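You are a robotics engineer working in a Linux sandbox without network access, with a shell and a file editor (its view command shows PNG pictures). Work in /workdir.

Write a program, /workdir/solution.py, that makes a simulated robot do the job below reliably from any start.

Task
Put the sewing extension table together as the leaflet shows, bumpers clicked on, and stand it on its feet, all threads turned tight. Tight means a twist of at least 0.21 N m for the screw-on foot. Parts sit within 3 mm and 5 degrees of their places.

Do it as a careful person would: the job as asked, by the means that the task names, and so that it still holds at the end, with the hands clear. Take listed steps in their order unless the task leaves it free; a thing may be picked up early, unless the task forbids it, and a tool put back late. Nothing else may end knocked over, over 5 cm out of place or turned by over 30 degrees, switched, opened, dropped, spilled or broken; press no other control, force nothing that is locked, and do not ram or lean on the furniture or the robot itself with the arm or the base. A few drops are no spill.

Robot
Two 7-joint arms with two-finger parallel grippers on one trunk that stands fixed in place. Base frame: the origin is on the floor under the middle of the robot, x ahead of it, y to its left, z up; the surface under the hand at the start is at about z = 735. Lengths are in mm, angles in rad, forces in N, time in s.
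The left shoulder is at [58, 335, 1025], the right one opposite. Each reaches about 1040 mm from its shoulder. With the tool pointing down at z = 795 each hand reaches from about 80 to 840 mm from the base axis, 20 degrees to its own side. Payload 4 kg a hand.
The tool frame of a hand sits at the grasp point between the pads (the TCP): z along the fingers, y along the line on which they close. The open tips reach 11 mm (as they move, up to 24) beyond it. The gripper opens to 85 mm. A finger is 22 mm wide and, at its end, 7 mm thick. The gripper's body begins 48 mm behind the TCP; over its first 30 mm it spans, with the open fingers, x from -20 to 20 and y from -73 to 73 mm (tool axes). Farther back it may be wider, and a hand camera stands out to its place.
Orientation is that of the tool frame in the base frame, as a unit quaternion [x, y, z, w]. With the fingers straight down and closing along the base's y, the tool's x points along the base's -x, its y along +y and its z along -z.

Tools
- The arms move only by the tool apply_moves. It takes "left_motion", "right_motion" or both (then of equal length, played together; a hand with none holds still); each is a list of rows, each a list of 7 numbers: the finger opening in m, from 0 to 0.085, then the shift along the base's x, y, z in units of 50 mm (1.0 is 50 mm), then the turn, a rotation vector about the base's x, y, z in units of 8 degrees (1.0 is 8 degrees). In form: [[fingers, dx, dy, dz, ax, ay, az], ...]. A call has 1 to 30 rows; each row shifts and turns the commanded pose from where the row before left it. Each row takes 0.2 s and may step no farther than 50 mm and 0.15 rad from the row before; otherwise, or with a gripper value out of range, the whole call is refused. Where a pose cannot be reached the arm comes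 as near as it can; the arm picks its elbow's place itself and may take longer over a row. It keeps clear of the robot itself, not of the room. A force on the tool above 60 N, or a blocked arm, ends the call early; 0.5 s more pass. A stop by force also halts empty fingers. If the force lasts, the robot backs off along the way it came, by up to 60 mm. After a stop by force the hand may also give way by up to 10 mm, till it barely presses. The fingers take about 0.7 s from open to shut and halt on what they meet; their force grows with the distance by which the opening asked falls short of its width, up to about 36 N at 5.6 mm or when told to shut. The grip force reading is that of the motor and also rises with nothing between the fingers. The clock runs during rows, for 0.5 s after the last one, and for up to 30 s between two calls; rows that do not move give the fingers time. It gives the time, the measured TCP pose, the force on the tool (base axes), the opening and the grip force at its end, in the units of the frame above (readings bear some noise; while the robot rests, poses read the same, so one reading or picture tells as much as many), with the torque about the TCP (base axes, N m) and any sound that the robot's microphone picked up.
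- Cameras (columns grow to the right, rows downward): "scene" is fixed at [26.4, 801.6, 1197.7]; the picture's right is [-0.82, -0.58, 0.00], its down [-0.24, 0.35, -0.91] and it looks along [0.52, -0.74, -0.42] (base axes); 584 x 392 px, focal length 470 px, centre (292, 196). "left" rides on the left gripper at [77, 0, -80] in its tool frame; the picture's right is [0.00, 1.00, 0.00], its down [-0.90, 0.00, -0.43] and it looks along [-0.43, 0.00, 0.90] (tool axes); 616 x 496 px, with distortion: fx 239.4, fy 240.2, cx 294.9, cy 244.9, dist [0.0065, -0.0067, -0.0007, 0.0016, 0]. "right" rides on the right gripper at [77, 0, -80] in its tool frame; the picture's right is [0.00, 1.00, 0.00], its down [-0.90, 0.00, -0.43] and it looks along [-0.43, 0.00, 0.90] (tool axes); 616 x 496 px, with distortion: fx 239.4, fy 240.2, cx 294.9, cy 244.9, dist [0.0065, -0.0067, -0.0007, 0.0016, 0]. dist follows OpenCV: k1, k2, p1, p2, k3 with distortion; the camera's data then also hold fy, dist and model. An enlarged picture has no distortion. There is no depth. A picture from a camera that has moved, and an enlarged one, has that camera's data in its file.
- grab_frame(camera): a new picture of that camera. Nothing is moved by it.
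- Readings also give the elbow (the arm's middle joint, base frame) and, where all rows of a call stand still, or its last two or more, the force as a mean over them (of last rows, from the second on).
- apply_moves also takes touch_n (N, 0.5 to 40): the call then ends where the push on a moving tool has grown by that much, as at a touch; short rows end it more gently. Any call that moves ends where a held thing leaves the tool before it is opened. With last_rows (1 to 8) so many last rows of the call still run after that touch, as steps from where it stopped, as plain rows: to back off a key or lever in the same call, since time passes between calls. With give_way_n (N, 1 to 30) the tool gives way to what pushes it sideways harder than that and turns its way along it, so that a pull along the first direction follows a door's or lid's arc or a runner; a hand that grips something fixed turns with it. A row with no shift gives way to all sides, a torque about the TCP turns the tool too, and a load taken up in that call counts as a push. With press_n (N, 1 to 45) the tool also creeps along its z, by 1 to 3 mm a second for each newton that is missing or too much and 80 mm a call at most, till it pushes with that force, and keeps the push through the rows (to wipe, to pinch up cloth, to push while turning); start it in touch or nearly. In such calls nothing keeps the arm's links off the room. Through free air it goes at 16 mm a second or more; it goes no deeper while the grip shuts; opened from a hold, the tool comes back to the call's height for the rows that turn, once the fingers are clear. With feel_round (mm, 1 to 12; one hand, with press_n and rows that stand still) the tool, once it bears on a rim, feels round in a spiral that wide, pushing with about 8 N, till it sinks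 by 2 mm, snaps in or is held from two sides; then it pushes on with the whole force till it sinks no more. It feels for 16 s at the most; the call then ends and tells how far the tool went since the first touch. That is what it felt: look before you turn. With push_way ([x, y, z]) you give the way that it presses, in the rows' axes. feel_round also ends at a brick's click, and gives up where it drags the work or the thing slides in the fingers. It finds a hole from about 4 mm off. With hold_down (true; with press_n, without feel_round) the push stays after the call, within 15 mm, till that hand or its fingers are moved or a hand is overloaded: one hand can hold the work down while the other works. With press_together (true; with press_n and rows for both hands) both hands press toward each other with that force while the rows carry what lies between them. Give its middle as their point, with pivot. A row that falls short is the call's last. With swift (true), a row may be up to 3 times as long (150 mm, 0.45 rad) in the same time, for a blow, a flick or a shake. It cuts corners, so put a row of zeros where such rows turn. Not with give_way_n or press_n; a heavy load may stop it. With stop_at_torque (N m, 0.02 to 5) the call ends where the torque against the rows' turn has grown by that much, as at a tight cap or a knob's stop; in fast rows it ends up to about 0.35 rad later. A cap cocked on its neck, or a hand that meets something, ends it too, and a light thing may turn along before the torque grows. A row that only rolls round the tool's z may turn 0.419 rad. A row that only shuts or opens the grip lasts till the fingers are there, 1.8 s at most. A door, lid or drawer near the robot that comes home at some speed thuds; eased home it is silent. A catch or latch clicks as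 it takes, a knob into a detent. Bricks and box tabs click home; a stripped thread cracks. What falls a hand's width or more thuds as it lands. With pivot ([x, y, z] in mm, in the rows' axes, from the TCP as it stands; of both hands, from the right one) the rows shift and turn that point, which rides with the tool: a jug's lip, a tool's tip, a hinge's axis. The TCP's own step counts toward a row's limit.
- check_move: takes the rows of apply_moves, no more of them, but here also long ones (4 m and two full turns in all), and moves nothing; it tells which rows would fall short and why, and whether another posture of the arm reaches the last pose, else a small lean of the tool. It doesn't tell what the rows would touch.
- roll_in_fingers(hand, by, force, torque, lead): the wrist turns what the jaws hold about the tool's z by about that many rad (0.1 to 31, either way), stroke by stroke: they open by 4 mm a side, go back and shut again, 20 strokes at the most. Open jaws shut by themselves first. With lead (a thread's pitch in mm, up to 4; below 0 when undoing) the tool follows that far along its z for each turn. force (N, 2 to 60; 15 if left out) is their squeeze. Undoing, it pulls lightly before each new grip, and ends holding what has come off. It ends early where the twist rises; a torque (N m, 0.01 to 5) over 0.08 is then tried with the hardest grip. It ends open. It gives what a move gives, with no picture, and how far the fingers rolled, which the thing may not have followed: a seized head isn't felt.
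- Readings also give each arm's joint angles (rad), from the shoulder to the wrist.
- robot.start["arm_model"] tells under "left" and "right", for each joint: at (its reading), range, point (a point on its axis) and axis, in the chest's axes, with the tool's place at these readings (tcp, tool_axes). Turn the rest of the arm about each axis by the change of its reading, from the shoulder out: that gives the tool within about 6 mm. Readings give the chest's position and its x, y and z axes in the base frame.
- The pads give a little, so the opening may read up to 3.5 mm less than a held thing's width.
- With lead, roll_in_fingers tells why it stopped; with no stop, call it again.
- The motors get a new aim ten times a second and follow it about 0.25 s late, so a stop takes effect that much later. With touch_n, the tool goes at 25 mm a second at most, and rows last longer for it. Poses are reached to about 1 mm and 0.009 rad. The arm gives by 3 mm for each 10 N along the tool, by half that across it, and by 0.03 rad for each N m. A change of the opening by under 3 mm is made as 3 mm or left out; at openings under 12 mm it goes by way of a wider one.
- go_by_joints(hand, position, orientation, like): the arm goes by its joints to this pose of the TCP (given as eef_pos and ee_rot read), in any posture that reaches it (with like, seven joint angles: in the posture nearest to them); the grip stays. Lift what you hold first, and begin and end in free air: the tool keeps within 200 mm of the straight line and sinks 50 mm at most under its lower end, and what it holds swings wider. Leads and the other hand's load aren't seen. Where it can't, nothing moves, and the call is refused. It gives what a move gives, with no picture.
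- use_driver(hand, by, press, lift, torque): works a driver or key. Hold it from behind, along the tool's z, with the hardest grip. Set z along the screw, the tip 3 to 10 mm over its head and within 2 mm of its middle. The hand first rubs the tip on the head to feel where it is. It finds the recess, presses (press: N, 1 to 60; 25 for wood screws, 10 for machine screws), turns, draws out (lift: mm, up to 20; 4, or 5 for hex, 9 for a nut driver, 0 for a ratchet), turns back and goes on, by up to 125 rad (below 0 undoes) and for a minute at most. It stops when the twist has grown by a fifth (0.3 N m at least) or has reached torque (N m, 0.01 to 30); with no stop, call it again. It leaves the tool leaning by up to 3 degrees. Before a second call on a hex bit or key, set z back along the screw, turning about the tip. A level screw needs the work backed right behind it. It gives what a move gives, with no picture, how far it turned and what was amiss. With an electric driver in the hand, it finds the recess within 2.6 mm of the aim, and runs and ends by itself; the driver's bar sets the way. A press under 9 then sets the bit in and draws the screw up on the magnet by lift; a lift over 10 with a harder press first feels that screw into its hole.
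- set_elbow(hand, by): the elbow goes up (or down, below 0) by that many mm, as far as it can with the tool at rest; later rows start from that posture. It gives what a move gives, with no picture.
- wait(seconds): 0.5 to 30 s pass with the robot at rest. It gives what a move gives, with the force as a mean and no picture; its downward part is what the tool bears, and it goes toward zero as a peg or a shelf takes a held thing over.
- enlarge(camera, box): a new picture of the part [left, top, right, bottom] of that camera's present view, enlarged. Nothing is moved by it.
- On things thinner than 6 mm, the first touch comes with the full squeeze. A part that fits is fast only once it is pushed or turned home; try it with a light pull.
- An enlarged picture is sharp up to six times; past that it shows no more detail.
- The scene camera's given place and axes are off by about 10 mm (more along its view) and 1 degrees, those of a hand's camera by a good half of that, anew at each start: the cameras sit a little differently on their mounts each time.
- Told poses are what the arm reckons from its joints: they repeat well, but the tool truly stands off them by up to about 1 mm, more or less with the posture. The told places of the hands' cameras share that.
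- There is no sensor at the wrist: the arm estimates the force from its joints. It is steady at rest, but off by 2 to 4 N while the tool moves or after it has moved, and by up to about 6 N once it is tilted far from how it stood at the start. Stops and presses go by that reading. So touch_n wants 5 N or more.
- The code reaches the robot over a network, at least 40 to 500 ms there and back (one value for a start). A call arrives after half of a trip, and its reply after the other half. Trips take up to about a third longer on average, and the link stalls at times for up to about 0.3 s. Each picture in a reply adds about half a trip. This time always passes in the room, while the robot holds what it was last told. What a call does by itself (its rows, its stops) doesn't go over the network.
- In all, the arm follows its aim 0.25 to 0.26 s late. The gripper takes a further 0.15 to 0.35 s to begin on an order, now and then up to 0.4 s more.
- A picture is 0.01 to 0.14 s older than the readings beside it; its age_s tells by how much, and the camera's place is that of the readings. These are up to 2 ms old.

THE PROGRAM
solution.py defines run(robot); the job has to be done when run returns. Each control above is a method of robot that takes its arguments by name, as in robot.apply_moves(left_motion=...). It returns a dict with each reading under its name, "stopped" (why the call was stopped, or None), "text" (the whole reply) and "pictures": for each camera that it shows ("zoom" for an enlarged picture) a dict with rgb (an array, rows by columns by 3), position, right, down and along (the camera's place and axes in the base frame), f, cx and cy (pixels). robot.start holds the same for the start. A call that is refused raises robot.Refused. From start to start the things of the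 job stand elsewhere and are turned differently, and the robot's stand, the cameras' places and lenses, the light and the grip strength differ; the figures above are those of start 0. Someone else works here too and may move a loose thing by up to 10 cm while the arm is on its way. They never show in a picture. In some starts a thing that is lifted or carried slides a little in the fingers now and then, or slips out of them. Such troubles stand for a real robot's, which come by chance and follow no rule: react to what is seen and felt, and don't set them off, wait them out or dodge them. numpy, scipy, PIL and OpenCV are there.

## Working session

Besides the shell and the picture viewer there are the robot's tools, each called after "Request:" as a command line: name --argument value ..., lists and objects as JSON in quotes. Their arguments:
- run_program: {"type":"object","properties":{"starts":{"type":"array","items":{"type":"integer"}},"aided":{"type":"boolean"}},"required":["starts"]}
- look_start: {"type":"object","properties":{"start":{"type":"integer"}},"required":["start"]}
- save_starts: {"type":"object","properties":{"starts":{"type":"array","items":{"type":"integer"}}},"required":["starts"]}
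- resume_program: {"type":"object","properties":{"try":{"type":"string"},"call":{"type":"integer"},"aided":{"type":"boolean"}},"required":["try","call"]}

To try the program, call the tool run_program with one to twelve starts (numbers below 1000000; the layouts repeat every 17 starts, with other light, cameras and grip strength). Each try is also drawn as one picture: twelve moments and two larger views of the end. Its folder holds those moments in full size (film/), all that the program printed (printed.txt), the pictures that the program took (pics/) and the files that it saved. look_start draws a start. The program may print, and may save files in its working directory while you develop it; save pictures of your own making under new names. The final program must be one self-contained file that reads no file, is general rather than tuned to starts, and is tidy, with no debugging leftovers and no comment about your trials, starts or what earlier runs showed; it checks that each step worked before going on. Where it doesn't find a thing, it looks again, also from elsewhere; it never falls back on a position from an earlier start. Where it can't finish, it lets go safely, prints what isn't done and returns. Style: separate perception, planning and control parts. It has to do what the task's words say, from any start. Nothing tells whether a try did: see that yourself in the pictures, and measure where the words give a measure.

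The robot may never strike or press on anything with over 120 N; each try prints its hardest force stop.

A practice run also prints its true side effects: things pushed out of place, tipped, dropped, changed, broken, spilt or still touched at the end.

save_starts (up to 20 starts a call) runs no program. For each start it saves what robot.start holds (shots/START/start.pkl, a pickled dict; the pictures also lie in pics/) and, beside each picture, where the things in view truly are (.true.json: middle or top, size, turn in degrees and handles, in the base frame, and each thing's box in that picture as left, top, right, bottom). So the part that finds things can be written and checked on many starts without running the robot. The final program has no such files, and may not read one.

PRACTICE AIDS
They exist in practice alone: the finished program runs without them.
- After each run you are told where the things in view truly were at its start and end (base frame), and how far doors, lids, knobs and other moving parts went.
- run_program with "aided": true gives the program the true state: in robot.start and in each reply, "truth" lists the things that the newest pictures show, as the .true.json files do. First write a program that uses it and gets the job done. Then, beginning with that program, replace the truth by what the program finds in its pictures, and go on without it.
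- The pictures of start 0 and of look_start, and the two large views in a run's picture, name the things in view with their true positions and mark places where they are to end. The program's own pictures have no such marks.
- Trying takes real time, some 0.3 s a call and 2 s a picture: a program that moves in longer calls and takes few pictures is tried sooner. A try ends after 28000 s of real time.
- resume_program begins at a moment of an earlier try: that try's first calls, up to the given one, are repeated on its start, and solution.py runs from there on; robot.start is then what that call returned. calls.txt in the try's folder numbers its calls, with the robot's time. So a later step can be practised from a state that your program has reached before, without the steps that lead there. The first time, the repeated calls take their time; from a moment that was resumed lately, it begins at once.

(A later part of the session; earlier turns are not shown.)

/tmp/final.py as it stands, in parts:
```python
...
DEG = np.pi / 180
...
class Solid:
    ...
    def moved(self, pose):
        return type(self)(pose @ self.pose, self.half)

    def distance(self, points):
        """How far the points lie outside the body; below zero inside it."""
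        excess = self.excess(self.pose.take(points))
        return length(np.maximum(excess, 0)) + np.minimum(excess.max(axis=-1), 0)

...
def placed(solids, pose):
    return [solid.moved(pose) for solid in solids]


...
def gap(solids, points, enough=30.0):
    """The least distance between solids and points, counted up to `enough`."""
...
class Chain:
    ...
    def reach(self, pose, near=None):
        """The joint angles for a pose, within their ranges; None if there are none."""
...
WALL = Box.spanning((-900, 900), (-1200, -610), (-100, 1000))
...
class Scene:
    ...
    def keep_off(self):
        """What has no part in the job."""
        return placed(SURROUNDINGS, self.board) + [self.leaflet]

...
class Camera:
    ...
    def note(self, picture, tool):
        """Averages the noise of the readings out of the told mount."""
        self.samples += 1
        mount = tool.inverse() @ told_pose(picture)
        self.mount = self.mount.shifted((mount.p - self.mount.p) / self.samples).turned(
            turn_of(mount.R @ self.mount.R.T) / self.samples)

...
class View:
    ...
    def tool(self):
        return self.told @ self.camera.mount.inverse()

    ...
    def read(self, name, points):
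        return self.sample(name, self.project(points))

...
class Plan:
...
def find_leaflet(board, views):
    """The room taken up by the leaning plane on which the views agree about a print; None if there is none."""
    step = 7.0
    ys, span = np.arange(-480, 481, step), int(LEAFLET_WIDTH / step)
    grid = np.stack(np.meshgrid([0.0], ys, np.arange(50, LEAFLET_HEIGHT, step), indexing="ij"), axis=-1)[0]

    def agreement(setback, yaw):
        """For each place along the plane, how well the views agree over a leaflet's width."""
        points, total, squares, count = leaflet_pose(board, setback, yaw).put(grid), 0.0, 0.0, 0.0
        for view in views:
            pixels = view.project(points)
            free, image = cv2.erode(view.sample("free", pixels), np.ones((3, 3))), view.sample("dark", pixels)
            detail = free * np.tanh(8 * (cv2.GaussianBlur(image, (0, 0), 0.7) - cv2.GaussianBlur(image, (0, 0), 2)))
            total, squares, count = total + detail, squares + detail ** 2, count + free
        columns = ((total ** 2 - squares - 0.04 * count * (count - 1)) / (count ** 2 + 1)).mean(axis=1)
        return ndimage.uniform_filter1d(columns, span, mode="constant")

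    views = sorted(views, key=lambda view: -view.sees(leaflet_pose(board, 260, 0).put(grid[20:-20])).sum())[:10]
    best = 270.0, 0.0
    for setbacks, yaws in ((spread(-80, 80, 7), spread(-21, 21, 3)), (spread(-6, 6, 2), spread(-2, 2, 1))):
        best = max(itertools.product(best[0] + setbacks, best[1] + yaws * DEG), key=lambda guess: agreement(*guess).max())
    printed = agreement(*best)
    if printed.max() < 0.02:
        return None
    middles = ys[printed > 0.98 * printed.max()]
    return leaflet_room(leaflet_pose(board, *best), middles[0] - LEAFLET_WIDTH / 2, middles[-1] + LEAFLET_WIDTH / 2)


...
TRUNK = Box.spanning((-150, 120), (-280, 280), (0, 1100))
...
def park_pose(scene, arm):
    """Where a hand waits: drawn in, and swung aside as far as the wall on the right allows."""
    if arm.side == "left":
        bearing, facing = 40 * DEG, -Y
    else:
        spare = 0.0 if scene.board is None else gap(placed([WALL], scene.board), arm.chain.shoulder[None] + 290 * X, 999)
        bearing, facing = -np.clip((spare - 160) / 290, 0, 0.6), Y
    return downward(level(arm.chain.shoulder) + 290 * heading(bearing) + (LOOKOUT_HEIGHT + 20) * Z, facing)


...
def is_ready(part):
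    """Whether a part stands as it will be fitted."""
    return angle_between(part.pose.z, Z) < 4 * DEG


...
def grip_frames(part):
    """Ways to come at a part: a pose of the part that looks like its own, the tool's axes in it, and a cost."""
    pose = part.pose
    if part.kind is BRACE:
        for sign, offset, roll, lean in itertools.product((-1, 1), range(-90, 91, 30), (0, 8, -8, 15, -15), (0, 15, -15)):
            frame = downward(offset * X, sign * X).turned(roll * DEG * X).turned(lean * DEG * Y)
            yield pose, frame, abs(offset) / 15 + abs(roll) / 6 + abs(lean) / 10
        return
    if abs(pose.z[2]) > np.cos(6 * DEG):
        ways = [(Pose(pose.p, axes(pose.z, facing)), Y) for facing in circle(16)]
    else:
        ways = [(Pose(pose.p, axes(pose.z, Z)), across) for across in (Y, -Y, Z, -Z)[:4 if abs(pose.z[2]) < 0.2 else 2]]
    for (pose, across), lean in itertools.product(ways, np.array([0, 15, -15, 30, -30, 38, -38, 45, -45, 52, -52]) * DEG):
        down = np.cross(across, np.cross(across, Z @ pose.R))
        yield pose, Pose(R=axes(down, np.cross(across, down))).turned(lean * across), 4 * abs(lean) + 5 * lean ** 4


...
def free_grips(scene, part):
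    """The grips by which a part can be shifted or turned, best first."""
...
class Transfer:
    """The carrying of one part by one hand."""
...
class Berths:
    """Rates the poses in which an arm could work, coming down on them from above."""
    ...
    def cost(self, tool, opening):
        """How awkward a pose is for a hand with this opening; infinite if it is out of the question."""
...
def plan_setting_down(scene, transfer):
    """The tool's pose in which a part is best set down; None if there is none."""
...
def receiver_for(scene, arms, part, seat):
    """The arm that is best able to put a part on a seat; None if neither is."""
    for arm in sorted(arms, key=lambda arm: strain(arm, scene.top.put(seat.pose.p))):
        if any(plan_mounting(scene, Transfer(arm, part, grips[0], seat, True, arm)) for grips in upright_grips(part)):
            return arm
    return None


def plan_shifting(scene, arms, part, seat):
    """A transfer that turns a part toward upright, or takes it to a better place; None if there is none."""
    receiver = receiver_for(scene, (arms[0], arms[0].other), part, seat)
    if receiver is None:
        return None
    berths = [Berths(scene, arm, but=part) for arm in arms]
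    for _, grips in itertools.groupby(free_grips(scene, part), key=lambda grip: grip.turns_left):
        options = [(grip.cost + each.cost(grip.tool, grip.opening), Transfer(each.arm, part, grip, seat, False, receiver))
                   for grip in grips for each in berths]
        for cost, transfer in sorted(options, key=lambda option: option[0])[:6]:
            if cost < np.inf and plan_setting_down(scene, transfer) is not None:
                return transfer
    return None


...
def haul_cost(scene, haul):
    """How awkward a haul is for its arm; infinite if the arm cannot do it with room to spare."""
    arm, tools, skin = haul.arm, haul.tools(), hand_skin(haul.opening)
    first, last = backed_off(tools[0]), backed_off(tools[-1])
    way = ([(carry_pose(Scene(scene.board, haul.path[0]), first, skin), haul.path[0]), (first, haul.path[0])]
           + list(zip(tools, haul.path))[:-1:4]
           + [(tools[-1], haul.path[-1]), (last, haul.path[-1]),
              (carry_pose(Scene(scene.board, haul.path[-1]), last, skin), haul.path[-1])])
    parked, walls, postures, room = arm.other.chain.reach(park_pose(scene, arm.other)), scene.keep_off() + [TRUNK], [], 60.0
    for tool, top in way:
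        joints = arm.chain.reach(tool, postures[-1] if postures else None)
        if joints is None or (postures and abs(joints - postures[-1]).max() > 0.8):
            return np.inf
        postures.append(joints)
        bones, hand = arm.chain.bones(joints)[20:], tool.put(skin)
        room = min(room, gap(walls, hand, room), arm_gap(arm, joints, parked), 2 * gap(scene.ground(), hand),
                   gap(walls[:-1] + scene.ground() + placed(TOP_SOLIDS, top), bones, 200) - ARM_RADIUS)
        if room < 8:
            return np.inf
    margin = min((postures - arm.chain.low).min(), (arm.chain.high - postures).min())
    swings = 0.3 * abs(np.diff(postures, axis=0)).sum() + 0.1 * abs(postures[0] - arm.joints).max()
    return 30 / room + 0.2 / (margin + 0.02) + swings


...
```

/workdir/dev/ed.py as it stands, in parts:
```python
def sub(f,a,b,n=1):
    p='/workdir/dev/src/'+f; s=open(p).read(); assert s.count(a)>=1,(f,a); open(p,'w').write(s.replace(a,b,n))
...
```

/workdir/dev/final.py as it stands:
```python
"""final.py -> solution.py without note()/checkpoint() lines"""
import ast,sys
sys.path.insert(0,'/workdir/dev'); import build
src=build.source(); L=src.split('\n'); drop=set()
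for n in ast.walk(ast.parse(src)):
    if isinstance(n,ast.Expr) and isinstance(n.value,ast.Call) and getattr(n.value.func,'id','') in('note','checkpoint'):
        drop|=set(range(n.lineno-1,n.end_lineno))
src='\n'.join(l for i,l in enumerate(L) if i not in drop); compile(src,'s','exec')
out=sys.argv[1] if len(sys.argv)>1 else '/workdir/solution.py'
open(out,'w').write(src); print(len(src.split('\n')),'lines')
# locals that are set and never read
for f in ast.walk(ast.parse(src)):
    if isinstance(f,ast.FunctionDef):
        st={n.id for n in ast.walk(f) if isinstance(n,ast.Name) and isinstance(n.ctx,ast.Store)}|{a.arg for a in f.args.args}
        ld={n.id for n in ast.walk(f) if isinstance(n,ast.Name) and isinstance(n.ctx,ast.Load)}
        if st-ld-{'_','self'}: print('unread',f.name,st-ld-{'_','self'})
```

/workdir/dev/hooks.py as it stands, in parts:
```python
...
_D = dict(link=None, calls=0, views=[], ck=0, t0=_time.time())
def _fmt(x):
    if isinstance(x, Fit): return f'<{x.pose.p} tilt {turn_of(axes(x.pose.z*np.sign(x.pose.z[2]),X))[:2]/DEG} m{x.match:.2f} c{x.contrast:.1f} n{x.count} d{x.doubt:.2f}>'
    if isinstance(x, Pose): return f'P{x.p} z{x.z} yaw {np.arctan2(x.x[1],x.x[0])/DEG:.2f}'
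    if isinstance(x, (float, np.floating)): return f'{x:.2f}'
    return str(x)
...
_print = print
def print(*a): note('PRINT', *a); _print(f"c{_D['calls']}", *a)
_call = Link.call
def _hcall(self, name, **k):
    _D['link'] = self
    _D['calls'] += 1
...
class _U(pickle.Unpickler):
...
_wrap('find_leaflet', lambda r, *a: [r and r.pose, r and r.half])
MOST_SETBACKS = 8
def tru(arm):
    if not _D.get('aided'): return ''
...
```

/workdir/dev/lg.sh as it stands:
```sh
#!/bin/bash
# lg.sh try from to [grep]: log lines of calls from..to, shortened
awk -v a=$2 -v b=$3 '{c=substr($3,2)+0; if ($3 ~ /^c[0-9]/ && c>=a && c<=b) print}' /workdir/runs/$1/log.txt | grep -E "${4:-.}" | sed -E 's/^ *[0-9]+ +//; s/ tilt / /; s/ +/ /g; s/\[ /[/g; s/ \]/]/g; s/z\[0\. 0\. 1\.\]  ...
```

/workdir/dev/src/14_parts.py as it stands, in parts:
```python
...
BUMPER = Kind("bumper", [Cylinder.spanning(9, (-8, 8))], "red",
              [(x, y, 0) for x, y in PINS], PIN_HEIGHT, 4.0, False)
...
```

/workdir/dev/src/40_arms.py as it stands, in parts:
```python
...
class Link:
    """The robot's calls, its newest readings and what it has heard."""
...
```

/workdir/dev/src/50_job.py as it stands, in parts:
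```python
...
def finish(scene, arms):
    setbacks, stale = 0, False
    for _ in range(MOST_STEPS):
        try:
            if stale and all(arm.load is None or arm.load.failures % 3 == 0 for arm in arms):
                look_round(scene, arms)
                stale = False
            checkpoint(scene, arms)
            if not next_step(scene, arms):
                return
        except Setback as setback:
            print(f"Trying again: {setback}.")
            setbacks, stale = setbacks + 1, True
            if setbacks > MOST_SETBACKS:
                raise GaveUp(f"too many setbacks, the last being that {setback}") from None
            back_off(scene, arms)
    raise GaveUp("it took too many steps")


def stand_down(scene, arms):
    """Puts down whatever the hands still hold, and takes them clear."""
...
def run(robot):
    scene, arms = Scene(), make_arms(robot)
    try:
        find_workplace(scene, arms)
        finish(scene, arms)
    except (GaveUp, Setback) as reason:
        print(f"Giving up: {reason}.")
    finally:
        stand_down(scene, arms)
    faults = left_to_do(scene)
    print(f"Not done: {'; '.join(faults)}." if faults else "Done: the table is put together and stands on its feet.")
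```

```bash
cd /workdir; python3 - <<'EOF'
import sys; sys.path.insert(0,'dev')
from ed import *
sub('24_searching.py','''        best = max(itertools.product(best[0] + setbacks, best[1] + yaws * DEG), key=lambda guess: agreement(*guess).max())''','''        guesses = itertools.product(best[0] + setbacks, best[1] + yaws * DEG)
        best = max(guesses, key=lambda guess: agreement(*guess).max())''')
sub('30_routes.py','''        spare = 0.0 if scene.board is None else gap(placed([WALL], scene.board), arm.chain.shoulder[None] + 290 * X, 999)
''','''        spare = 0.0 if scene.board is None else WALL.moved(scene.board).distance(arm.chain.shoulder + 290 * X)
''')
sub('32_grips.py','''        for sign, offset, roll, lean in itertools.product((-1, 1), range(-90, 91, 30), (0, 8, -8, 15, -15), (0, 15, -15)):
''','''        rolls, leans = (0, 8, -8, 15, -15), (0, 15, -15)
        for sign, offset, roll, lean in itertools.product((-1, 1), range(-90, 91, 30), rolls, leans):
''')
sub('32_grips.py','''    for (pose, across), lean in itertools.product(ways, np.array([0, 15, -15, 30, -30, 38, -38, 45, -45, 52, -52]) * DEG):
''','''    leans = np.array([0, 15, -15, 30, -30, 38, -38, 45, -45, 52, -52]) * DEG
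    for (pose, across), lean in itertools.product(ways, leans):
''')
sub('34_transfers.py','''        options = [(grip.cost + each.cost(grip.tool, grip.opening), Transfer(each.arm, part, grip, seat, False, receiver))
                   for grip in grips for each in berths]
''','''        options = [(grip.cost + each.cost(grip.tool, grip.opening),
                    Transfer(each.arm, part, grip, seat, False, receiver)) for grip in grips for each in berths]
''')
sub('38_hauls.py','''    parked, walls, postures, room = arm.other.chain.reach(park_pose(scene, arm.other)), scene.keep_off() + [TRUNK], [], 60.0
''','''    parked, walls = arm.other.chain.reach(park_pose(scene, arm.other)), scene.keep_off() + [TRUNK]
    postures, room = [], 60.0
''')
sub('50_job.py','''        except Setback as setback:
            print(f"Trying again: {setback}.")
''','''        except (Setback, ValueError) as setback:     # the latter from pictures that no shape can be fitted to
            print(f"Trying again: {setback}.")
''')
sub('50_job.py','''    except (GaveUp, Setback) as reason:
        print(f"Giving up: {reason}.")
    finally:
        stand_down(scene, arms)
''','''    except Exception as reason:     # whatever went wrong, the hands have to let go safely
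        print(f"Giving up: {reason}.")
    stand_down(scene, arms)
''')
s=open('dev/hooks.py').read()
s=s.replace("def print(*a): note('PRINT', *a);","def print(*a):\n    e = _sys.exc_info()[1]\n    if e is not None and not isinstance(e, (Setback, GaveUp)): note(_tb.format_exc())\n    note('PRINT', *a);")
s=s.replace("MOST_SETBACKS = 8\n","MOST_SETBACKS = 12\n")
open('dev/hooks.py','w').write(s)
EOF
python3 dev/final.py /tmp/final.py; python3 dev/lint.py /tmp/final.py; python3 dev/build.py hooks; python3 -c "import solution"; free -m; df -h /workdir | tail -1; du -sh runs
```

```text
2633 lines
2743 lines
               total        used        free      shared  buff/cache   available
Mem:            3984         387        3515          13         315        3597
Swap:              0           0           0
/dev/vda        252G  3.4G   78G   5% /
2.0G	runs
```

Request:
run_program --starts '[34,35,39,123]'

```text
start 34: the program ran to its end; ended at 1994 s after 918 calls; force stops 0; side effects: none; picture: runs/020_start34/film.png
truly, at the start (base frame, mm): extension table top middle [530.0, 50.0, 778.0], turned -90.0 degrees; table brace middle [711.0, 239.0, 745.0], turned -84.0 degrees; table brace middle [530.0, -155.0, 748.0], turned 1.0 degrees; table leg middle [555.0, 341.0, 767.0], turned 58.0 degrees; table leg middle [450.0, -229.0, 767.0], turned -110.0 degrees; table leg middle [473.0, 247.0, 767.0], turned 11.0 degrees; table leg middle [398.0, -301.0, 767.0], turned 149.0 degrees; red bumper middle [394.0, 473.0, 743.0], turned 176.0 degrees; red bumper middle [542.0, -326.0, 752.0], turned 128.0 degrees; screw-on foot middle [377.0, 367.0, 753.0], turned 148.0 degrees; screw-on foot middle [489.0, -389.0, 744.0], turned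 76.0 degrees; screw-on foot middle [672.0, 410.0, 753.0], turned 88.0 degrees; screw-on foot middle [709.0, -134.0, 750.0], turned 46.0 degrees; assembly board middle [530.0, 50.0, 739.0], turned -90.0 degrees; leaflet middle [880.0, -45.0, 868.0], turned -84.0 degrees
truly, at the end (base frame, mm): extension table top middle [513.0, 291.0, 788.0], turned -180.0 degrees; table brace middle [512.0, 377.0, 812.0], turned -180.0 degrees; table leg middle [388.0, 377.0, 785.0], turned -175.0 degrees; table leg middle [388.0, 205.0, 785.0], turned -37.0 degrees; red bumper middle [475.0, 319.0, 807.0], turned 5.0 degrees; screw-on foot middle [639.0, 207.0, 753.0], turned -161.0 degrees; screw-on foot middle [389.0, 206.0, 753.0], turned 171.0 degrees; screw-on foot middle [388.0, 376.0, 753.0], turned 147.0 degrees
c165 Trying again: the fingers missed the brace.
c918 Done: the table is put together and stands on its feet.

start 35: the program ran to its end; ended at 2600 s after 1093 calls; force stops 0; side effects: none; picture: runs/020_start35/film.png
truly, at the start (base frame, mm): extension table top middle [533.0, 55.0, 778.0], turned -91.0 degrees; table brace middle [535.0, 260.0, 748.0], turned -2.0 degrees; table brace middle [531.0, -150.0, 748.0], turned 0.0 degrees; table leg middle [703.0, 125.0, 767.0], turned 151.0 degrees; table leg middle [433.0, -278.0, 767.0], turned 67.0 degrees; table leg middle [687.0, 317.0, 767.0], turned 141.0 degrees; table leg middle [636.0, -326.0, 767.0], turned 124.0 degrees; red bumper middle [353.0, 267.0, 744.0], turned -89.0 degrees; red bumper middle [538.0, -343.0, 752.0], turned -131.0 degrees; screw-on foot middle [494.0, 407.0, 753.0], turned 62.0 degrees; screw-on foot middle [569.0, -246.0, 753.0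], turned 109.0 degrees; screw-on foot middle [685.0, 483.0, 744.0], turned 23.0 degrees; screw-on foot middle [585.0, -383.0, 744.0], turned -177.0 degrees; assembly board middle [533.0, 55.0, 739.0], turned -91.0 degrees; leaflet middle [854.0, 50.0, 868.0], turned -88.0 degrees
truly, at the end (base frame, mm): extension table top middle [533.0, 55.0, 778.0], turned -91.0 degrees; table brace middle [535.0, 260.0, 748.0], turned -2.0 degrees; table brace middle [531.0, -150.0, 748.0], turned 0.0 degrees; table leg middle [703.0, 125.0, 767.0], turned 151.0 degrees; table leg middle [433.0, -278.0, 767.0], turned 67.0 degrees; table leg middle [687.0, 317.0, 767.0], turned 141.0 degrees; table leg middle [636.0, -326.0, 767.0], turned 124.0 degrees; red bumper middle [533.0, 104.0, 759.0], turned -121.0 degrees; red bumper middle [538.0, -343.0, 752.0], turned -131.0 degrees; screw-on foot middle [494.0, 407.0, 753.0], turned 62.0 degrees; screw-on foot middle [569.0, -246.0, 753.0], turned 109.0 degrees; screw-on foot middle [685.0, 483.0, 744.0], turned 23.0 degrees; screw-on foot middle [585.0, -383.0, 744.0], turned -177.0 degrees
c1089 Giving up: it took too many steps.
c1093 Not done: a bumper is not fitted; a bumper is not fitted; a brace is not fitted; a brace is not fitted; a leg is not fitted; a leg is not fitted; a leg is not fitted; a leg is not fitted; a foot is not fitted; a foot is not fitted; a foot is not fitted; a foot is not fitted; the table does not stand on its feet.

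start 39: the program ran to its end; ended at 2034 s after 806 calls; force stops 0; side effects: none; picture: runs/020_start39/film.png
truly, at the start (base frame, mm): extension table top middle [506.0, 54.0, 778.0], turned 0.0 degrees; table brace middle [480.0, 305.0, 748.0], turned -1.0 degrees; table brace middle [480.0, -105.0, 748.0], turned 1.0 degrees; table leg middle [586.0, 521.0, 758.0], turned -70.0 degrees; table leg middle [478.0, -289.0, 767.0], turned -128.0 degrees; table leg middle [630.0, 470.0, 767.0], turned -4.0 degrees; table leg middle [599.0, -339.0, 758.0], turned -100.0 degrees; red bumper middle [606.0, 367.0, 752.0], turned 176.0 degrees; red bumper middle [494.0, -160.0, 752.0], turned -148.0 degrees; screw-on foot middle [647.0, 216.0, 753.0], turned -103.0 degrees; screw-on foot middle [608.0, -240.0, 753.0], turned -73.0 degrees; screw-on foot middle [303.0, 201.0, 750.0], turned 109.0 degrees; screw-on foot middle [658.0, -164.0, 750.0], turned -128.0 degrees; assembly board middle [480.0, 100.0, 739.0], turned -90.0 degrees; leaflet middle [865.0, 176.0, 868.0], turned -103.0 degrees
truly, at the end (base frame, mm): extension table top middle [510.0, 351.0, 788.0], turned 0.0 degrees; table brace middle [510.0, 265.0, 812.0], turned 180.0 degrees; table leg middle [385.0, 265.0, 785.0], turned 55.0 degrees; table leg middle [636.0, 436.0, 785.0], turned 99.0 degrees; table leg middle [635.0, 265.0, 785.0], turned 109.0 degrees; table leg middle [385.0, 436.0, 785.0], turned 144.0 degrees; screw-on foot middle [635.0, 266.0, 753.0], turned -31.0 degrees; screw-on foot middle [385.0, 435.0, 753.0], turned -140.0 degrees; screw-on foot middle [635.0, 436.0, 753.0], turned 22.0 degrees; screw-on foot middle [385.0, 265.0, 753.0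], turned -163.0 degrees
c806 Done: the table is put together and stands on its feet.

start 123: the program ran to its end; ended at 1999 s after 905 calls; force stops 0; side effects: none; picture: runs/020_start123/film.png
truly, at the start (base frame, mm): extension table top middle [490.0, 94.0, 778.0], turned -91.0 degrees; table brace middle [494.0, 299.0, 748.0], turned -2.0 degrees; table brace middle [486.0, -111.0, 748.0], turned 0.0 degrees; table leg middle [545.0, 463.0, 767.0], turned -78.0 degrees; table leg middle [346.0, -24.0, 767.0], turned 142.0 degrees; table leg middle [492.0, 445.0, 767.0], turned -37.0 degrees; table leg middle [502.0, -184.0, 767.0], turned 139.0 degrees; red bumper middle [349.0, 158.0, 752.0], turned -144.0 degrees; red bumper middle [630.0, 7.0, 752.0], turned -172.0 degrees; screw-on foot middle [434.0, 541.0, 744.0], turned 73.0 degrees; screw-on foot middle [338.0, -167.0, 753.0], turned -115.0 degrees; screw-on foot middle [378.0, 431.0, 753.0], turned -134.0 degrees; screw-on foot middle [375.0, -255.0, 753.0], turned 101.0 degrees; assembly board middle [490.0, 94.0, 739.0], turned -91.0 degrees
truly, at the end (base frame, mm): extension table top middle [478.0, 285.0, 788.0], turned 179.0 degrees; table brace middle [480.0, 370.0, 812.0], turned -2.0 degrees; table leg middle [601.0, 197.0, 785.0], turned 109.0 degrees; table leg middle [351.0, 203.0, 785.0], turned -5.0 degrees; table leg middle [355.0, 374.0, 785.0], turned -69.0 degrees; screw-on foot middle [601.0, 197.0, 753.0], turned 178.0 degrees; screw-on foot middle [351.0, 203.0, 753.0], turned 145.0 degrees; screw-on foot middle [355.0, 373.0, 753.0], turned 66.0 degrees
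c430 Trying again: the fingers missed the foot.
c905 Done: the table is put together and stands on its feet.
```

```bash
cd /workdir; W=230 dev/lg.sh 020_start35 0 260 | grep -v "stop row" | head -90
```

```text
101.3 c48 v20 calibrate <[533.18 54.61 750.2] [0. -0.02] m0.99 c25.9 n2074 d0.12> [-1.41 -3.84 6.8] [-0.44 0.52 -0.28]
147.3 c65 v28 calibrate <[532.92 55.75 750.26] [-0.02 -0.04] m0.99 c25.9 n2078 d0.17> [2.76 -0.24 -11.41] [0.32 -0.11 -0.14]
147.3 c65 v28 board <[533.13 54.01 744.73] [0. 0.] m0.81 c3.2 n948 d0.20>
147.3 c65 v28 find_leaflet P[903.22 45.81 784.84] z[0.45 0.02 0.89] yaw 2.35 [103. 239. 203.5]
147.3 c65 v28 list_loose_parts bumper[538. -342. 753.] bumper[354. 267. 745.] leg[636. -325. 768.] leg[687. 317. 768.] leg[703. 125. 767.] leg[433. -277. 768.] brace[531. -150. 748.] brace[535. 260. 748.] foot[686. 483. 745.] foot
147.3 c65 v28 CHECKPOINT ............
147.3 c65 v28 plan_next left bumper P[353.62 266.94 744.93] yaw 0.00 direct [38. 28. 8.] tool P[353.62 266.94 763.93] z[0. 0. -1.] yaw 0.00 slack 8.0
173.9 c72 v31 ends [0.29 1. 0.41 0.3 1. 0.36 0.3 1. 0.38]
173.9 c72 v31 closed_end [-1. -0.02 0.02]
173.9 c72 v31 examine P[353.82 266.74 744.06] z[-1. -0.02 0.04] yaw 0.65 moved [0.2 -0.2 -0.87]
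173.9 c72 v31 CHECKPOINT ............
173.9 c72 v31 plan_next right bumper P[353.82 266.74 744.06] z[-1. -0.02 0.04] yaw 0.65 shift [38. 28. 8.] tool P[338.97 266.52 763.78] z[0.5 0.01 -0.87] yaw -179.13 slack 8.0
196.3 c81 v34 ends [0.36 1. 0.02]
196.3 c81 v34 closed_end [-1. 0. -0.04]
196.3 c81 v34 examine P[353.57 267.46 744.1] z[-1. 0.01 -0.03] yaw 179.74 moved [-0.25 0.72 0.04]
208.0 c85 v35 taken [-0.16 -0.21 -0.37] 17.70
208.0 c86 v36 in hand <[-3.14 -0.03 23.37] [-0. 85.16] m0.93 c5.1 n26 d2.02>
210.0 c87 v36 CHECKPOINT ............
221.3 c91 v36 CHECKPOINT ............
221.3 c91 v36 plan_next right bumper P[508.69 104.29 758.38] z[-0.86 0.51 0.] yaw -2.82 shift [38. 28. 8.] tool P[494.8 112.52 777.35] z[0.43 -0.25 -0.87] yaw 149.35 slack 8.0
227.6 c97 v39 ends [0.25 1. 0.02 0.26 1. 0.01 0.27 1. 0.02]
227.6 c97 v39 closed_end [-0.86 0.51 -0.08]
227.6 c97 v39 examine P[508.55 103.54 758.73] z[-0.86 0.51 -0.03] yaw 157.19 moved [-0.15 -0.75 0.35]
237.4 c101 v40 taken [0.02 -0.04 0.04] 17.70
237.4 c102 v41 in hand <[-1.28 -0.01 23.85] [-0. 84.74] m0.89 c4.2 n24 d2.09>
239.2 c103 v41 CHECKPOINT ............
249.3 c107 v41 CHECKPOINT ............
249.3 c107 v41 plan_next right bumper P[483.69 104.57 758.49] z[-0.86 0.51 -0.] yaw 11.11 shift [38. 28. 8.] tool P[469.8 112.8 777.46] z[0.43 -0.25 -0.87] yaw 149.35 slack 8.0
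255.5 c113 v44 ends [0.31 1. 0. 0.3 1. 0.01 0.31 1. 0.01]
255.5 c113 v44 closed_end [-0.85 0.53 -0.03]
255.5 c113 v44 examine P[482.9 105.44 758.77] z[-0.85 0.53 -0.05] yaw 144.67 moved [-0.79 0.87 0.28]
265.4 c117 v45 taken [0.16 0.51 -0.56] 17.70
265.4 c118 v46 in hand <[-1.55 -0.01 22.98] [0. 84.11] m0.89 c4.4 n25 d2.12>
267.2 c119 v46 CHECKPOINT ............
278.1 c123 v46 CHECKPOINT ............
278.1 c123 v46 plan_next right bumper P[533.69 104.01 758.39] z[-0.86 0.51 -0.] yaw -24.11 shift [38. 28. 8.] tool P[519.8 112.24 777.35] z[0.43 -0.25 -0.87] yaw 149.35 slack 8.0
284.8 c129 v49 ends [0.25 1. 0. 0.26 1. 0.01]
284.8 c129 v49 closed_end [-0.85 0.52 -0.08]
284.8 c129 v49 examine P[533.16 104.33 758.77] z[-0.86 0.52 -0.04] yaw 156.53 moved [-0.53 0.32 0.38]
284.8 c129 v49 CHECKPOINT ............
284.8 c129 v49 plan_next left bumper P[533.16 104.33 758.77] z[-0.86 0.52 -0.04] yaw 156.53 shift [38. 28. 8.] tool P[533.16 104.33 780.27] z[0. 0. -1.] yaw -31.09 slack 8.0
304.9 c138 v52 ends [0.32 -1. 0.64 0.31 -1. 0.79 0.32 -1. 0.56]
304.9 c138 v52 closed_end [-0.85 0.52 0.02]
304.9 c138 v52 examine P[533.32 103.78 758.66] z[-0.85 0.52 0.05] yaw -34.75 moved [0.16 -0.56 -0.11]
304.9 c138 v52 CHECKPOINT ............
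304.9 c138 v52 plan_next right bumper P[533.32 103.78 758.66] z[-0.85 0.52 0.05] yaw -34.75 shift [38. 28. 8.] tool P[520.64 111.49 778.38] z[0.43 -0.26 -0.87] yaw 148.68 slack 8.0
325.6 c146 v55 ends [0.25 1. 0. 0.26 1. 0.01 0.26 1. 0.02]
325.6 c146 v55 closed_end [-0.85 0.52 -0.08]
325.6 c146 v55 examine P[532.98 104.3 758.66] z[-0.86 0.52 -0.05] yaw 145.31 moved [-0.34 0.52 0.]
325.6 c146 v55 CHECKPOINT ............
325.6 c146 v55 plan_next left bumper P[532.98 104.3 758.66] z[-0.86 0.52 -0.05] yaw 145.31 shift [38. 28. 8.] tool P[532.98 104.3 780.16] z[0. -0. -1.] yaw -31.06 slack 8.0
346.8 c155 v58 ends [0.26 -1. 0.5 0.26 -1. 0.63 0.27 -1. 0.44]
346.8 c155 v58 closed_end [-0.85 0.52 0.08]
346.8 c155 v58 examine P[533.29 103.86 758.43] z[-0.85 0.52 0.05] yaw -34.84 moved [0.31 -0.44 -0.24]
346.8 c155 v58 CHECKPOINT ............
346.8 c155 v58 plan_next right bumper P[533.29 103.86 758.43] z[-0.85 0.52 0.05] yaw -34.84 shift [38. 28. 8.] tool P[520.6 111.56 778.14] z[0.43 -0.26 -0.87] yaw 148.75 slack 8.0
366.4 c163 v61 ends [0.26 1. 0.01 0.26 1. 0. 0.26 1. 0.01]
366.4 c163 v61 closed_end [-0.85 0.52 -0.08]
366.4 c163 v61 examine P[533.2 104.07 758.41] z[-0.86 0.52 -0.04] yaw 156.50 moved [-0.1 0.21 -0.01]
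366.4 c163 v61 CHECKPOINT ............
366.4 c163 v61 plan_next left bumper P[533.2 104.07 758.41] z[-0.86 0.52 -0.04] yaw 156.50 shift [38. 28. 8.] tool P[533.2 104.07 779.91] z[0. -0. -1.] yaw -31.15 slack 8.0
386.6 c172 v64 ends [0.26 -1. 0.65 0.26 -1. 0.64 0.27 -1. 0.38]
386.6 c172 v64 closed_end [-0.85 0.52 0.08]
386.6 c172 v64 examine P[533.27 103.87 758.42] z[-0.85 0.52 0.05] yaw -34.71 moved [0.07 -0.2 0.]
386.6 c172 v64 CHECKPOINT ............
386.6 c172 v64 plan_next right bumper P[533.27 103.87 758.42] z[-0.85 0.52 0.05] yaw -34.71 shift [38. 28. 8.] tool P[520.57 111.56 778.14] z[0.43 -0.26 -0.87] yaw 148.81 slack 8.0
406.6 c180 v67 ends [0.26 1. 0. 0.25 1. 0. 0.27 1. 0.02]
406.6 c180 v67 closed_end [-0.85 0.52 -0.08]
406.6 c180 v67 examine P[533.14 104.27 758.39] z[-0.85 0.52 -0.05] yaw 145.24 moved [-0.13 0.41 -0.03]
406.6 c180 v67 CHECKPOINT ............
406.6 c180 v67 plan_next left bumper P[533.14 104.27 758.39] z[-0.85 0.52 -0.05] yaw 145.24 shift [38. 28. 8.] tool P[533.14 104.27 779.89] z[-0. 0. -1.] yaw -31.22 slack 8.0
426.9 c189 v70 ends [0.26 -1. 0.66 0.25 -1. 0.54 0.27 -1. 0.28]
426.9 c189 v70 closed_end [-0.85 0.52 0.09]
426.9 c189 v70 examine P[533.27 103.81 758.4] z[-0.85 0.52 0.04] yaw -23.89 moved [0.13 -0.47 0.01]
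426.9 c189 v70 CHECKPOINT ............
426.9 c189 v70 plan_next right bumper P[533.27 103.81 758.4] z[-0.85 0.52 0.04] yaw -23.89 shift [38. 28. 8.] tool P[520.62 111.58 778.12] z[0.43 -0.26 -0.87] yaw 148.42 slack 8.0
447.6 c197 v73 ends [0.25 1. 0. 0.26 1. 0.01 0.26 1. 0.01]
447.6 c197 v73 closed_end [-0.85 0.51 -0.08]
447.6 c197 v73 examine P[533.09 104.4 758.39] z[-0.86 0.51 -0.05] yaw 156.78 moved [-0.18 0.6 -0.]
447.6 c197 v73 CHECKPOINT ............
447.6 c197 v73 plan_next left bumper P[533.09 104.4 758.39] z[-0.86 0.51 -0.05] yaw 156.78 shift [38. 28. 8.] tool P[533.09 104.4 779.89] z[-0. 0. -1.] yaw -31.00 slack 8.0
468.5 c206 v76 ends [0.26 -1. 0.38 0.25 -1. 0.83 0.27 -1. 0.31]
468.5 c206 v76 closed_end [-0.85 0.52 0.08]
468.5 c206 v76 examine P[533.2 103.79 758.4] z[-0.86 0.51 0.04] yaw -34.35 moved [0.11 -0.62 0.]
468.5 c206 v76 CHECKPOINT ............
468.5 c206 v76 plan_next right bumper P[533.2 103.79 758.4] z[-0.86 0.51 0.04] yaw -34.35 shift [38. 28. 8.] tool P[520.45 111.39 778.11] z[0.43 -0.26 -0.87] yaw 149.19 slack 8.0
490.0 c214 v79 ends [0.26 1. 0.01 0.26 1. 0.01]
490.0 c214 v79 closed_end [-0.85 0.52 -0.08]
490.0 c214 v79 examine P[533.19 104.13 758.36] z[-0.86 0.51 -0.05] yaw 156.93 moved [-0.02 0.34 -0.04]
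490.0 c214 v79 CHECKPOINT ............
```

View /workdir/runs/020_start34/film.png

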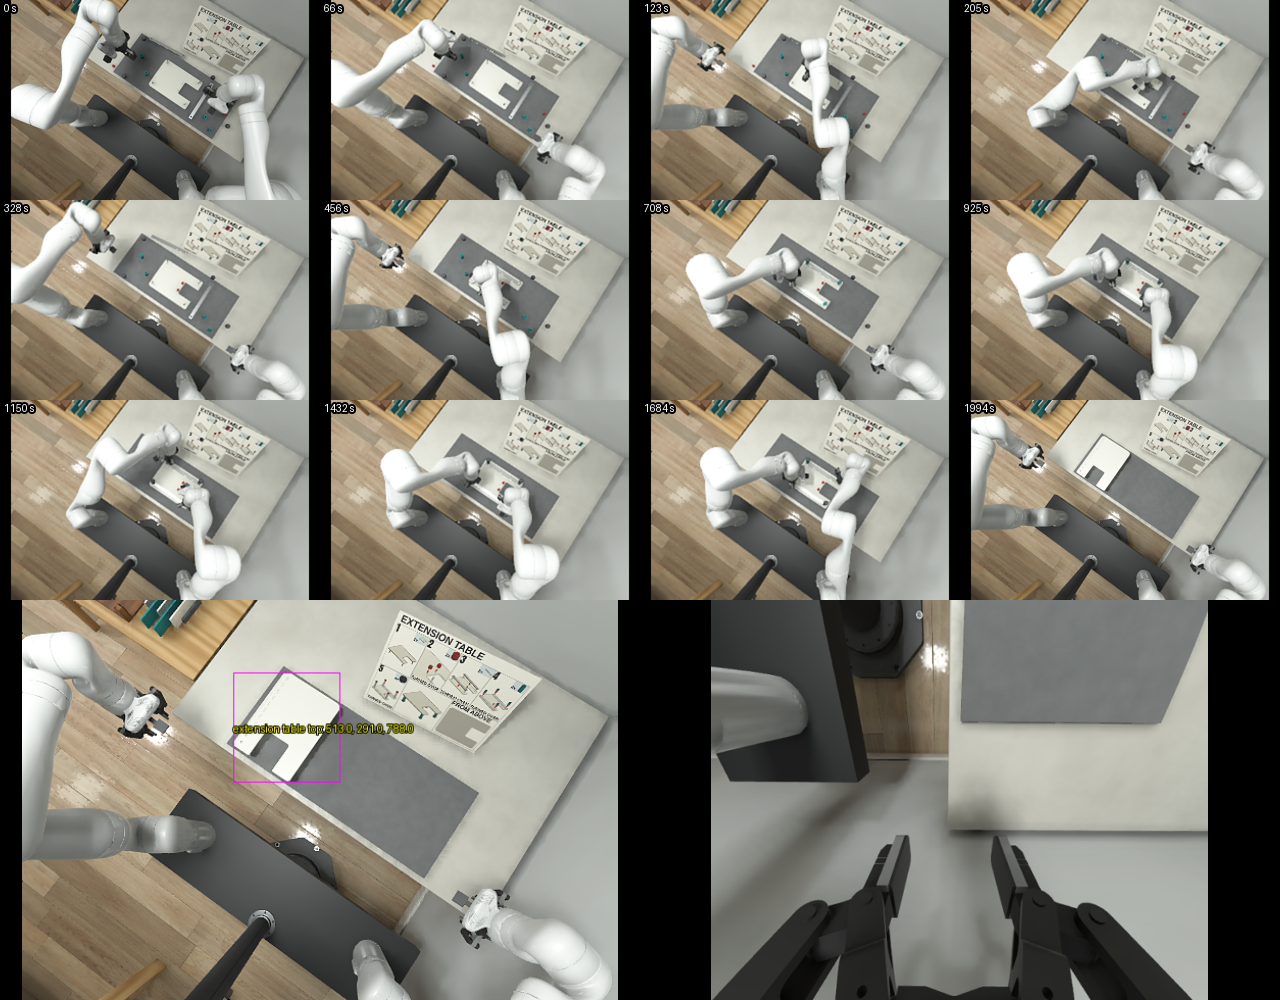

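```bash
cd /workdir; cat > dev/ck.py <<'EOF'
import sys,os,types; sys.path.insert(0,'/workdir/dev'); import build
os.chdir('/tmp')
m=build.load(['hooks']); globals().update({k:v for k,v in vars(m).items() if not k.startswith('__') and k!='print'})
import builtins
def _note(*a): builtins.print(' '.join(map(m._fmt,a)))
def load(tr,call,quiet=True):
    m.note=(lambda *a:None) if quiet else _note
    link=m.Link.__new__(m.Link); link.sounds=[]; m._D['link']=link
    scene,arms,link.readings=m._U(open(f'/workdir/runs/{tr}/ck/{call}.pkl','rb')).load()
    return scene,arms
EOF
cat > /tmp/d1.py <<'EOF'
exec(open('/workdir/dev/ck.py').read())
import time
for call in (72,91,129):
    scene,arms=load('020_start35',call)
    part=[p for p in scene.loose if p.kind is BUMPER and not is_ready(p)][0]; seat=scene.seats[1]
    print(call,m._fmt(part.pose), receiver_for(scene,arms,part,seat).side)
    gs=free_grips(scene,part)
    for g in gs:
        if g.turns_left==0:
            for arm in arms:
                c=Berths(scene,arm,but=part).cost(g.tool,g.opening)
                sd=None
                if c<np.inf:
                    t=time.time(); sd=plan_setting_down(scene,Transfer(arm,part,g,seat,False,receiver_for(scene,arms,part,seat)))
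                print('  ',arm.side,g.tool.z,g.tool.x,g.slack,round(g.cost,1),round(c,1),None if sd is None else m._fmt(sd))
EOF
python3 /tmp/d1.py
```

```text
72 P[353.82 266.74 744.06] z[-1.   -0.02  0.04] yaw 0.65 left
   left [ 0.71  0.01 -0.71] [-0.71 -0.01 -0.71] 8.0 11.0 inf None
   right [ 0.71  0.01 -0.71] [-0.71 -0.01 -0.71] 8.0 11.0 inf None
   left [ 0.71  0.01 -0.71] [0.71 0.01 0.71] 8.0 11.0 inf None
   right [ 0.71  0.01 -0.71] [0.71 0.01 0.71] 8.0 11.0 inf None
   left [ 0.62  0.01 -0.79] [-0.79 -0.01 -0.62] 8.0 11.2 inf None
   right [ 0.62  0.01 -0.79] [-0.79 -0.01 -0.62] 8.0 11.2 inf None
   left [ 0.62  0.01 -0.79] [0.79 0.01 0.62] 8.0 11.2 inf None
   right [ 0.62  0.01 -0.79] [0.79 0.01 0.62] 8.0 11.2 inf None
   left [ 0.79  0.01 -0.62] [-0.62 -0.01 -0.79] 8.0 11.6 inf None
   right [ 0.79  0.01 -0.62] [-0.62 -0.01 -0.79] 8.0 11.6 inf None
   left [ 0.79  0.01 -0.62] [0.62 0.01 0.79] 8.0 11.6 inf None
   right [ 0.79  0.01 -0.62] [0.62 0.01 0.79] 8.0 11.6 inf None
   left [ 0.5   0.01 -0.87] [-0.87 -0.01 -0.5 ] 8.0 11.6 inf None
   right [ 0.5   0.01 -0.87] [-0.87 -0.01 -0.5 ] 8.0 11.6 3.4 P[518.04  87.67 773.08] z[-0.41  0.74 -0.54] yaw 119.35
   left [ 0.5   0.01 -0.87] [0.87 0.01 0.5 ] 8.0 11.6 inf None
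   right [ 0.5   0.01 -0.87] [0.87 0.01 0.5 ] 8.0 11.6 5.0 P[489.63 104.5  773.08] z[ 0.84 -0.01 -0.54] yaw 179.35
   left [ 0.71  0.01 -0.71] [-0.71 -0.01 -0.71] 4.0 13.0 inf None
   right [ 0.71  0.01 -0.71] [-0.71 -0.01 -0.71] 4.0 13.0 inf None
   left [ 0.71  0.01 -0.71] [0.71 0.01 0.71] 4.0 13.0 inf None
   right [ 0.71  0.01 -0.71] [0.71 0.01 0.71] 4.0 13.0 inf None
   left [ 0.62  0.01 -0.79] [-0.79 -0.01 -0.62] 4.0 13.2 inf None
   right [ 0.62  0.01 -0.79] [-0.79 -0.01 -0.62] 4.0 13.2 inf None
   left [ 0.62  0.01 -0.79] [0.79 0.01 0.62] 4.0 13.2 inf None
   right [ 0.62  0.01 -0.79] [0.79 0.01 0.62] 4.0 13.2 inf None
   left [ 0.79  0.01 -0.62] [-0.62 -0.01 -0.79] 4.0 13.6 inf None
   right [ 0.79  0.01 -0.62] [-0.62 -0.01 -0.79] 4.0 13.6 inf None
   left [ 0.79  0.01 -0.62] [0.62 0.01 0.79] 4.0 13.6 inf None
   right [ 0.79  0.01 -0.62] [0.62 0.01 0.79] 4.0 13.6 inf None
   left [ 0.5   0.01 -0.87] [-0.87 -0.01 -0.5 ] 4.0 13.6 inf None
   right [ 0.5   0.01 -0.87] [-0.87 -0.01 -0.5 ] 4.0 13.6 3.4 P[518.04  87.67 773.08] z[-0.41  0.74 -0.54] yaw 119.35
   left [ 0.5   0.01 -0.87] [0.87 0.01 0.5 ] 4.0 13.6 inf None
   right [ 0.5   0.01 -0.87] [0.87 0.01 0.5 ] 4.0 13.6 5.0 P[489.63 104.5  773.08] z[ 0.84 -0.01 -0.54] yaw 179.35
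91 P[508.69 104.29 758.38] z[-0.86  0.51  0.  ] yaw -2.82 left
   left [ 0.43 -0.25 -0.87] [-0.75  0.44 -0.5 ] 8.0 12.7 inf None
   right [ 0.43 -0.25 -0.87] [-0.75  0.44 -0.5 ] 8.0 12.7 5.7 P[467.16  95.27 773.7 ] z[ 0.75  0.42 -0.5 ] yaw 29.35
   left [ 0.43 -0.25 -0.87] [ 0.75 -0.44  0.5 ] 8.0 12.7 inf None
   right [ 0.43 -0.25 -0.87] [ 0.75 -0.44  0.5 ] 8.0 12.7 7.3 None
   left [ 0.68 -0.4  -0.62] [-0.53  0.31 -0.79] 8.0 12.8 inf None
   right [ 0.68 -0.4  -0.62] [-0.53  0.31 -0.79] 8.0 12.8 inf None
   left [ 0.68 -0.4  -0.62] [ 0.53 -0.31  0.79] 8.0 12.8 inf None
   right [ 0.68 -0.4  -0.62] [ 0.53 -0.31  0.79] 8.0 12.8 inf None
   left [ 0.43 -0.25 -0.87] [-0.75  0.44 -0.5 ] 4.0 14.7 inf None
   right [ 0.43 -0.25 -0.87] [-0.75  0.44 -0.5 ] 4.0 14.7 5.7 P[467.16  95.27 773.7 ] z[ 0.75  0.42 -0.5 ] yaw 29.35
   left [ 0.43 -0.25 -0.87] [ 0.75 -0.44  0.5 ] 4.0 14.7 inf None
   right [ 0.43 -0.25 -0.87] [ 0.75 -0.44  0.5 ] 4.0 14.7 7.3 None
   left [ 0.68 -0.4  -0.62] [-0.53  0.31 -0.79] 4.0 14.8 inf None
   right [ 0.68 -0.4  -0.62] [-0.53  0.31 -0.79] 4.0 14.8 inf None
   left [ 0.68 -0.4  -0.62] [ 0.53 -0.31  0.79] 4.0 14.8 inf None
   right [ 0.68 -0.4  -0.62] [ 0.53 -0.31  0.79] 4.0 14.8 inf None
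129 P[533.16 104.33 758.77] z[-0.86  0.52 -0.04] yaw 156.53 left
   left [ 0.67 -0.41 -0.62] [-0.53  0.32 -0.79] 8.0 13.2 inf None
   right [ 0.67 -0.41 -0.62] [-0.53  0.32 -0.79] 8.0 13.2 inf None
   left [ 0.67 -0.41 -0.62] [ 0.53 -0.32  0.79] 8.0 13.2 inf None
   right [ 0.67 -0.41 -0.62] [ 0.53 -0.32  0.79] 8.0 13.2 inf None
   left [ 0.67 -0.41 -0.62] [-0.53  0.32 -0.79] 4.0 15.2 inf None
   right [ 0.67 -0.41 -0.62] [-0.53  0.32 -0.79] 4.0 15.2 inf None
   left [ 0.67 -0.41 -0.62] [ 0.53 -0.32  0.79] 4.0 15.2 inf None
   right [ 0.67 -0.41 -0.62] [ 0.53 -0.32  0.79] 4.0 15.2 inf None
```

```bash
cd /workdir; W=200 dev/lg.sh 020_start34 135 235 "plan_next|examine|taken|PRINT|list_loose|in hand|slide|heard" | cut -c1-260; echo; W=200 dev/lg.sh 020_start123 395 480 "plan_next|examine|taken|PRINT|list_loose|in hand|slide|heard"; for s in 34 39 123; do grep -E " twist " runs/020_start$s/log.txt | grep -v stopped | awk '{printf "%s/%s/%s ", $6,$7,substr($8,1,1)} END{print ""}'; grep "seat foot" runs/020_start$s/log.txt | tail -4 | sed -E 's/.*> //' | tr '\n' ' '; echo; done
```

```text
284.6 c147 v47 text heard: snap
286.0 c150 v49 plan_next left brace P[711.55 238.67 744.13] z[0.22 -0. 0.97] yaw -84.33 shift [0. 85. 4.] tool P[707.54 298.01 767.85] z[-0.09 0.02 -1.] yaw -84.33 slack 8.0
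302.3 c160 v52 examine P[711.13 238.92 744.53] z[0.25 0. 0.97] yaw -84.41 moved [-0.42 0.25 0.4]
312.4 c164 v53 taken [-0.52 -0.19 1.19] 0.00
313.8 c165 v53 PRINT Trying again: the fingers missed the brace.
366.0 c199 v65 list_loose_parts leg[556. 341. 767.] leg[399. -301. 766.] leg[474. 247. 767.] leg[451. -229. 767.] brace[531. -155. 747.] brace[741. 241. 738.] foot[490. -390. 743.] foot[710. -135. 749
366.0 c199 v65 plan_next left brace P[741.07 241.35 738.01] z[-0.04 -0. 1.] yaw 97.16 direct [0. 85. 4.] tool P[737.33 271.12 759.51] z[0. 0. -1.] yaw 97.16 slack 8.0
388.0 c207 v68 examine P[740.08 241.67 737.85] z[-0. 0. 1.] yaw 96.97 moved [-0.99 0.32 -0.16]
400.5 c211 v69 taken [0.28 0.76 0.17] 22.00
400.5 c212 v70 in hand <[-29.09 -0.54 21.53] [-0.01 -0.8] m0.95 c19.0 n122 d0.51>
407.8 c220 v74 in hand <[-28.81 -0.5 21.89] [-0. -1.05] m0.92 c15.2 n122 d0.54>
407.8 c220 v74 slide 0.57
417.2 c226 v75 plan_next right brace P[531.2 -155.29 746.91] z[0. 0.01 1.] yaw 0.88 direct [0. -85. 4.] tool P[501.21 -155.75 768.41] z[0. 0. -1.] yaw -179.12 slack 8.0
439.2 c235 v78 examine P[531.24 -155.59 747.34] yaw 0.91 moved [0.03 -0.3 0.42]

726.2 c396 v147 examine P[338.26 -168.15 753.14] z[-0. 0. 1.] yaw 0.00 moved [-0.12 -0.91 -0.72]
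735.6 c400 v148 taken [-0.16 -0.44 0.61] 28.90
735.6 c401 v149 in hand <[-1.11 -0.04 18.65] [0. -0.15] m0.74 c2.6 n26 d1.31>
750.2 c407 v152 in hand <[-0.24 -0.01 17.92] [-0. -1.7] m0.68 c4.2 n23 d1.96>
750.2 c407 v152 slide 0.65
766.4 c416 v154 plan_next right foot P[375.76 -254.8 753.49] yaw 0.00 direct [125. 85. 63.] tool P[375.76 -254.8 770.16] z[0. 0. -1.] yaw 105.00 slack 8.0
779.7 c425 v157 examine P[375.77 -253.91 752.92] z[-0. 0.01 1.] yaw 0.00 moved [0.01 0.9 -0.57]
789.2 c429 v158 taken [0.07 -0.88 -0.02] 0.00
790.7 c430 v158 PRINT Trying again: the fingers missed the foot.
839.8 c462 v170 list_loose_parts foot[362. -156. 753.]
839.8 c462 v170 plan_next right foot P[362.41 -155.72 752.99] yaw 0.00 direct [125. 85. 63.] tool P[362.41 -155.72 769.66] z[0. 0. -1.] yaw 120.00 slack 8.0
850.3 c469 v173 examine P[362.45 -154.74 752.62] z[-0. 0. 1.] yaw 0.00 moved [0.04 0.98 -0.37]
859.8 c473 v174 taken [-0.81 -0.33 -0.08] 28.90
859.8 c474 v175 in hand <[-1.09 0.13 18.08] [0. 1.28] m0.71 c1.9 n25 d1.09>
32.89/1.40/N 33.71/0.82/t 34.21/0.02/t 34.71/0.00/t 32.90/1.40/N 33.62/0.72/t 34.12/0.02/t 34.62/0.02/t 32.90/1.40/N 33.63/0.73/t 34.13/0.02/t 34.63/0.02/t 32.90/1.40/N 33.72/0.82/t 34.22/0.14/t 34.72/0.14/t 
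[-0.08  0.02 -0.05] [-0.03  0.1  -0.18] [-0.    0.08 -0.58] [ 0.19 -0.16 -0.04] 
32.90/1.40/N 33.62/0.72/t 34.12/0.02/t 34.62/0.04/t 32.90/1.40/N 33.63/0.73/t 34.13/0.02/t 34.63/0.02/t 32.89/1.40/N 33.63/0.73/t 34.13/0.02/t 34.63/0.00/t 32.89/1.40/N 33.61/0.72/t 34.11/0.02/t 34.61/0.04/t 
[-0.11 -0.03 -0.32] [-0.04  0.01 -0.18] [-0.02 -0.1  -0.35] [-0.16 -0.01 -0.07] 
32.89/1.40/N 33.61/0.72/t 34.11/0.04/t 34.61/0.19/t 32.90/1.40/N 33.62/0.72/t 34.12/0.04/t 34.62/0.02/t 32.90/1.40/N 33.62/0.72/t 34.12/0.02/t 34.62/0.02/t 32.90/1.40/N 33.95/1.05/t 34.45/0.02/t 34.95/0.02/t 
[-0.03 -0.02 -0.49] [ 0.07 -0.04 -0.51] [ 0.   -0.01 -0.04] [ 0.11 -0.11 -0.08] 
```

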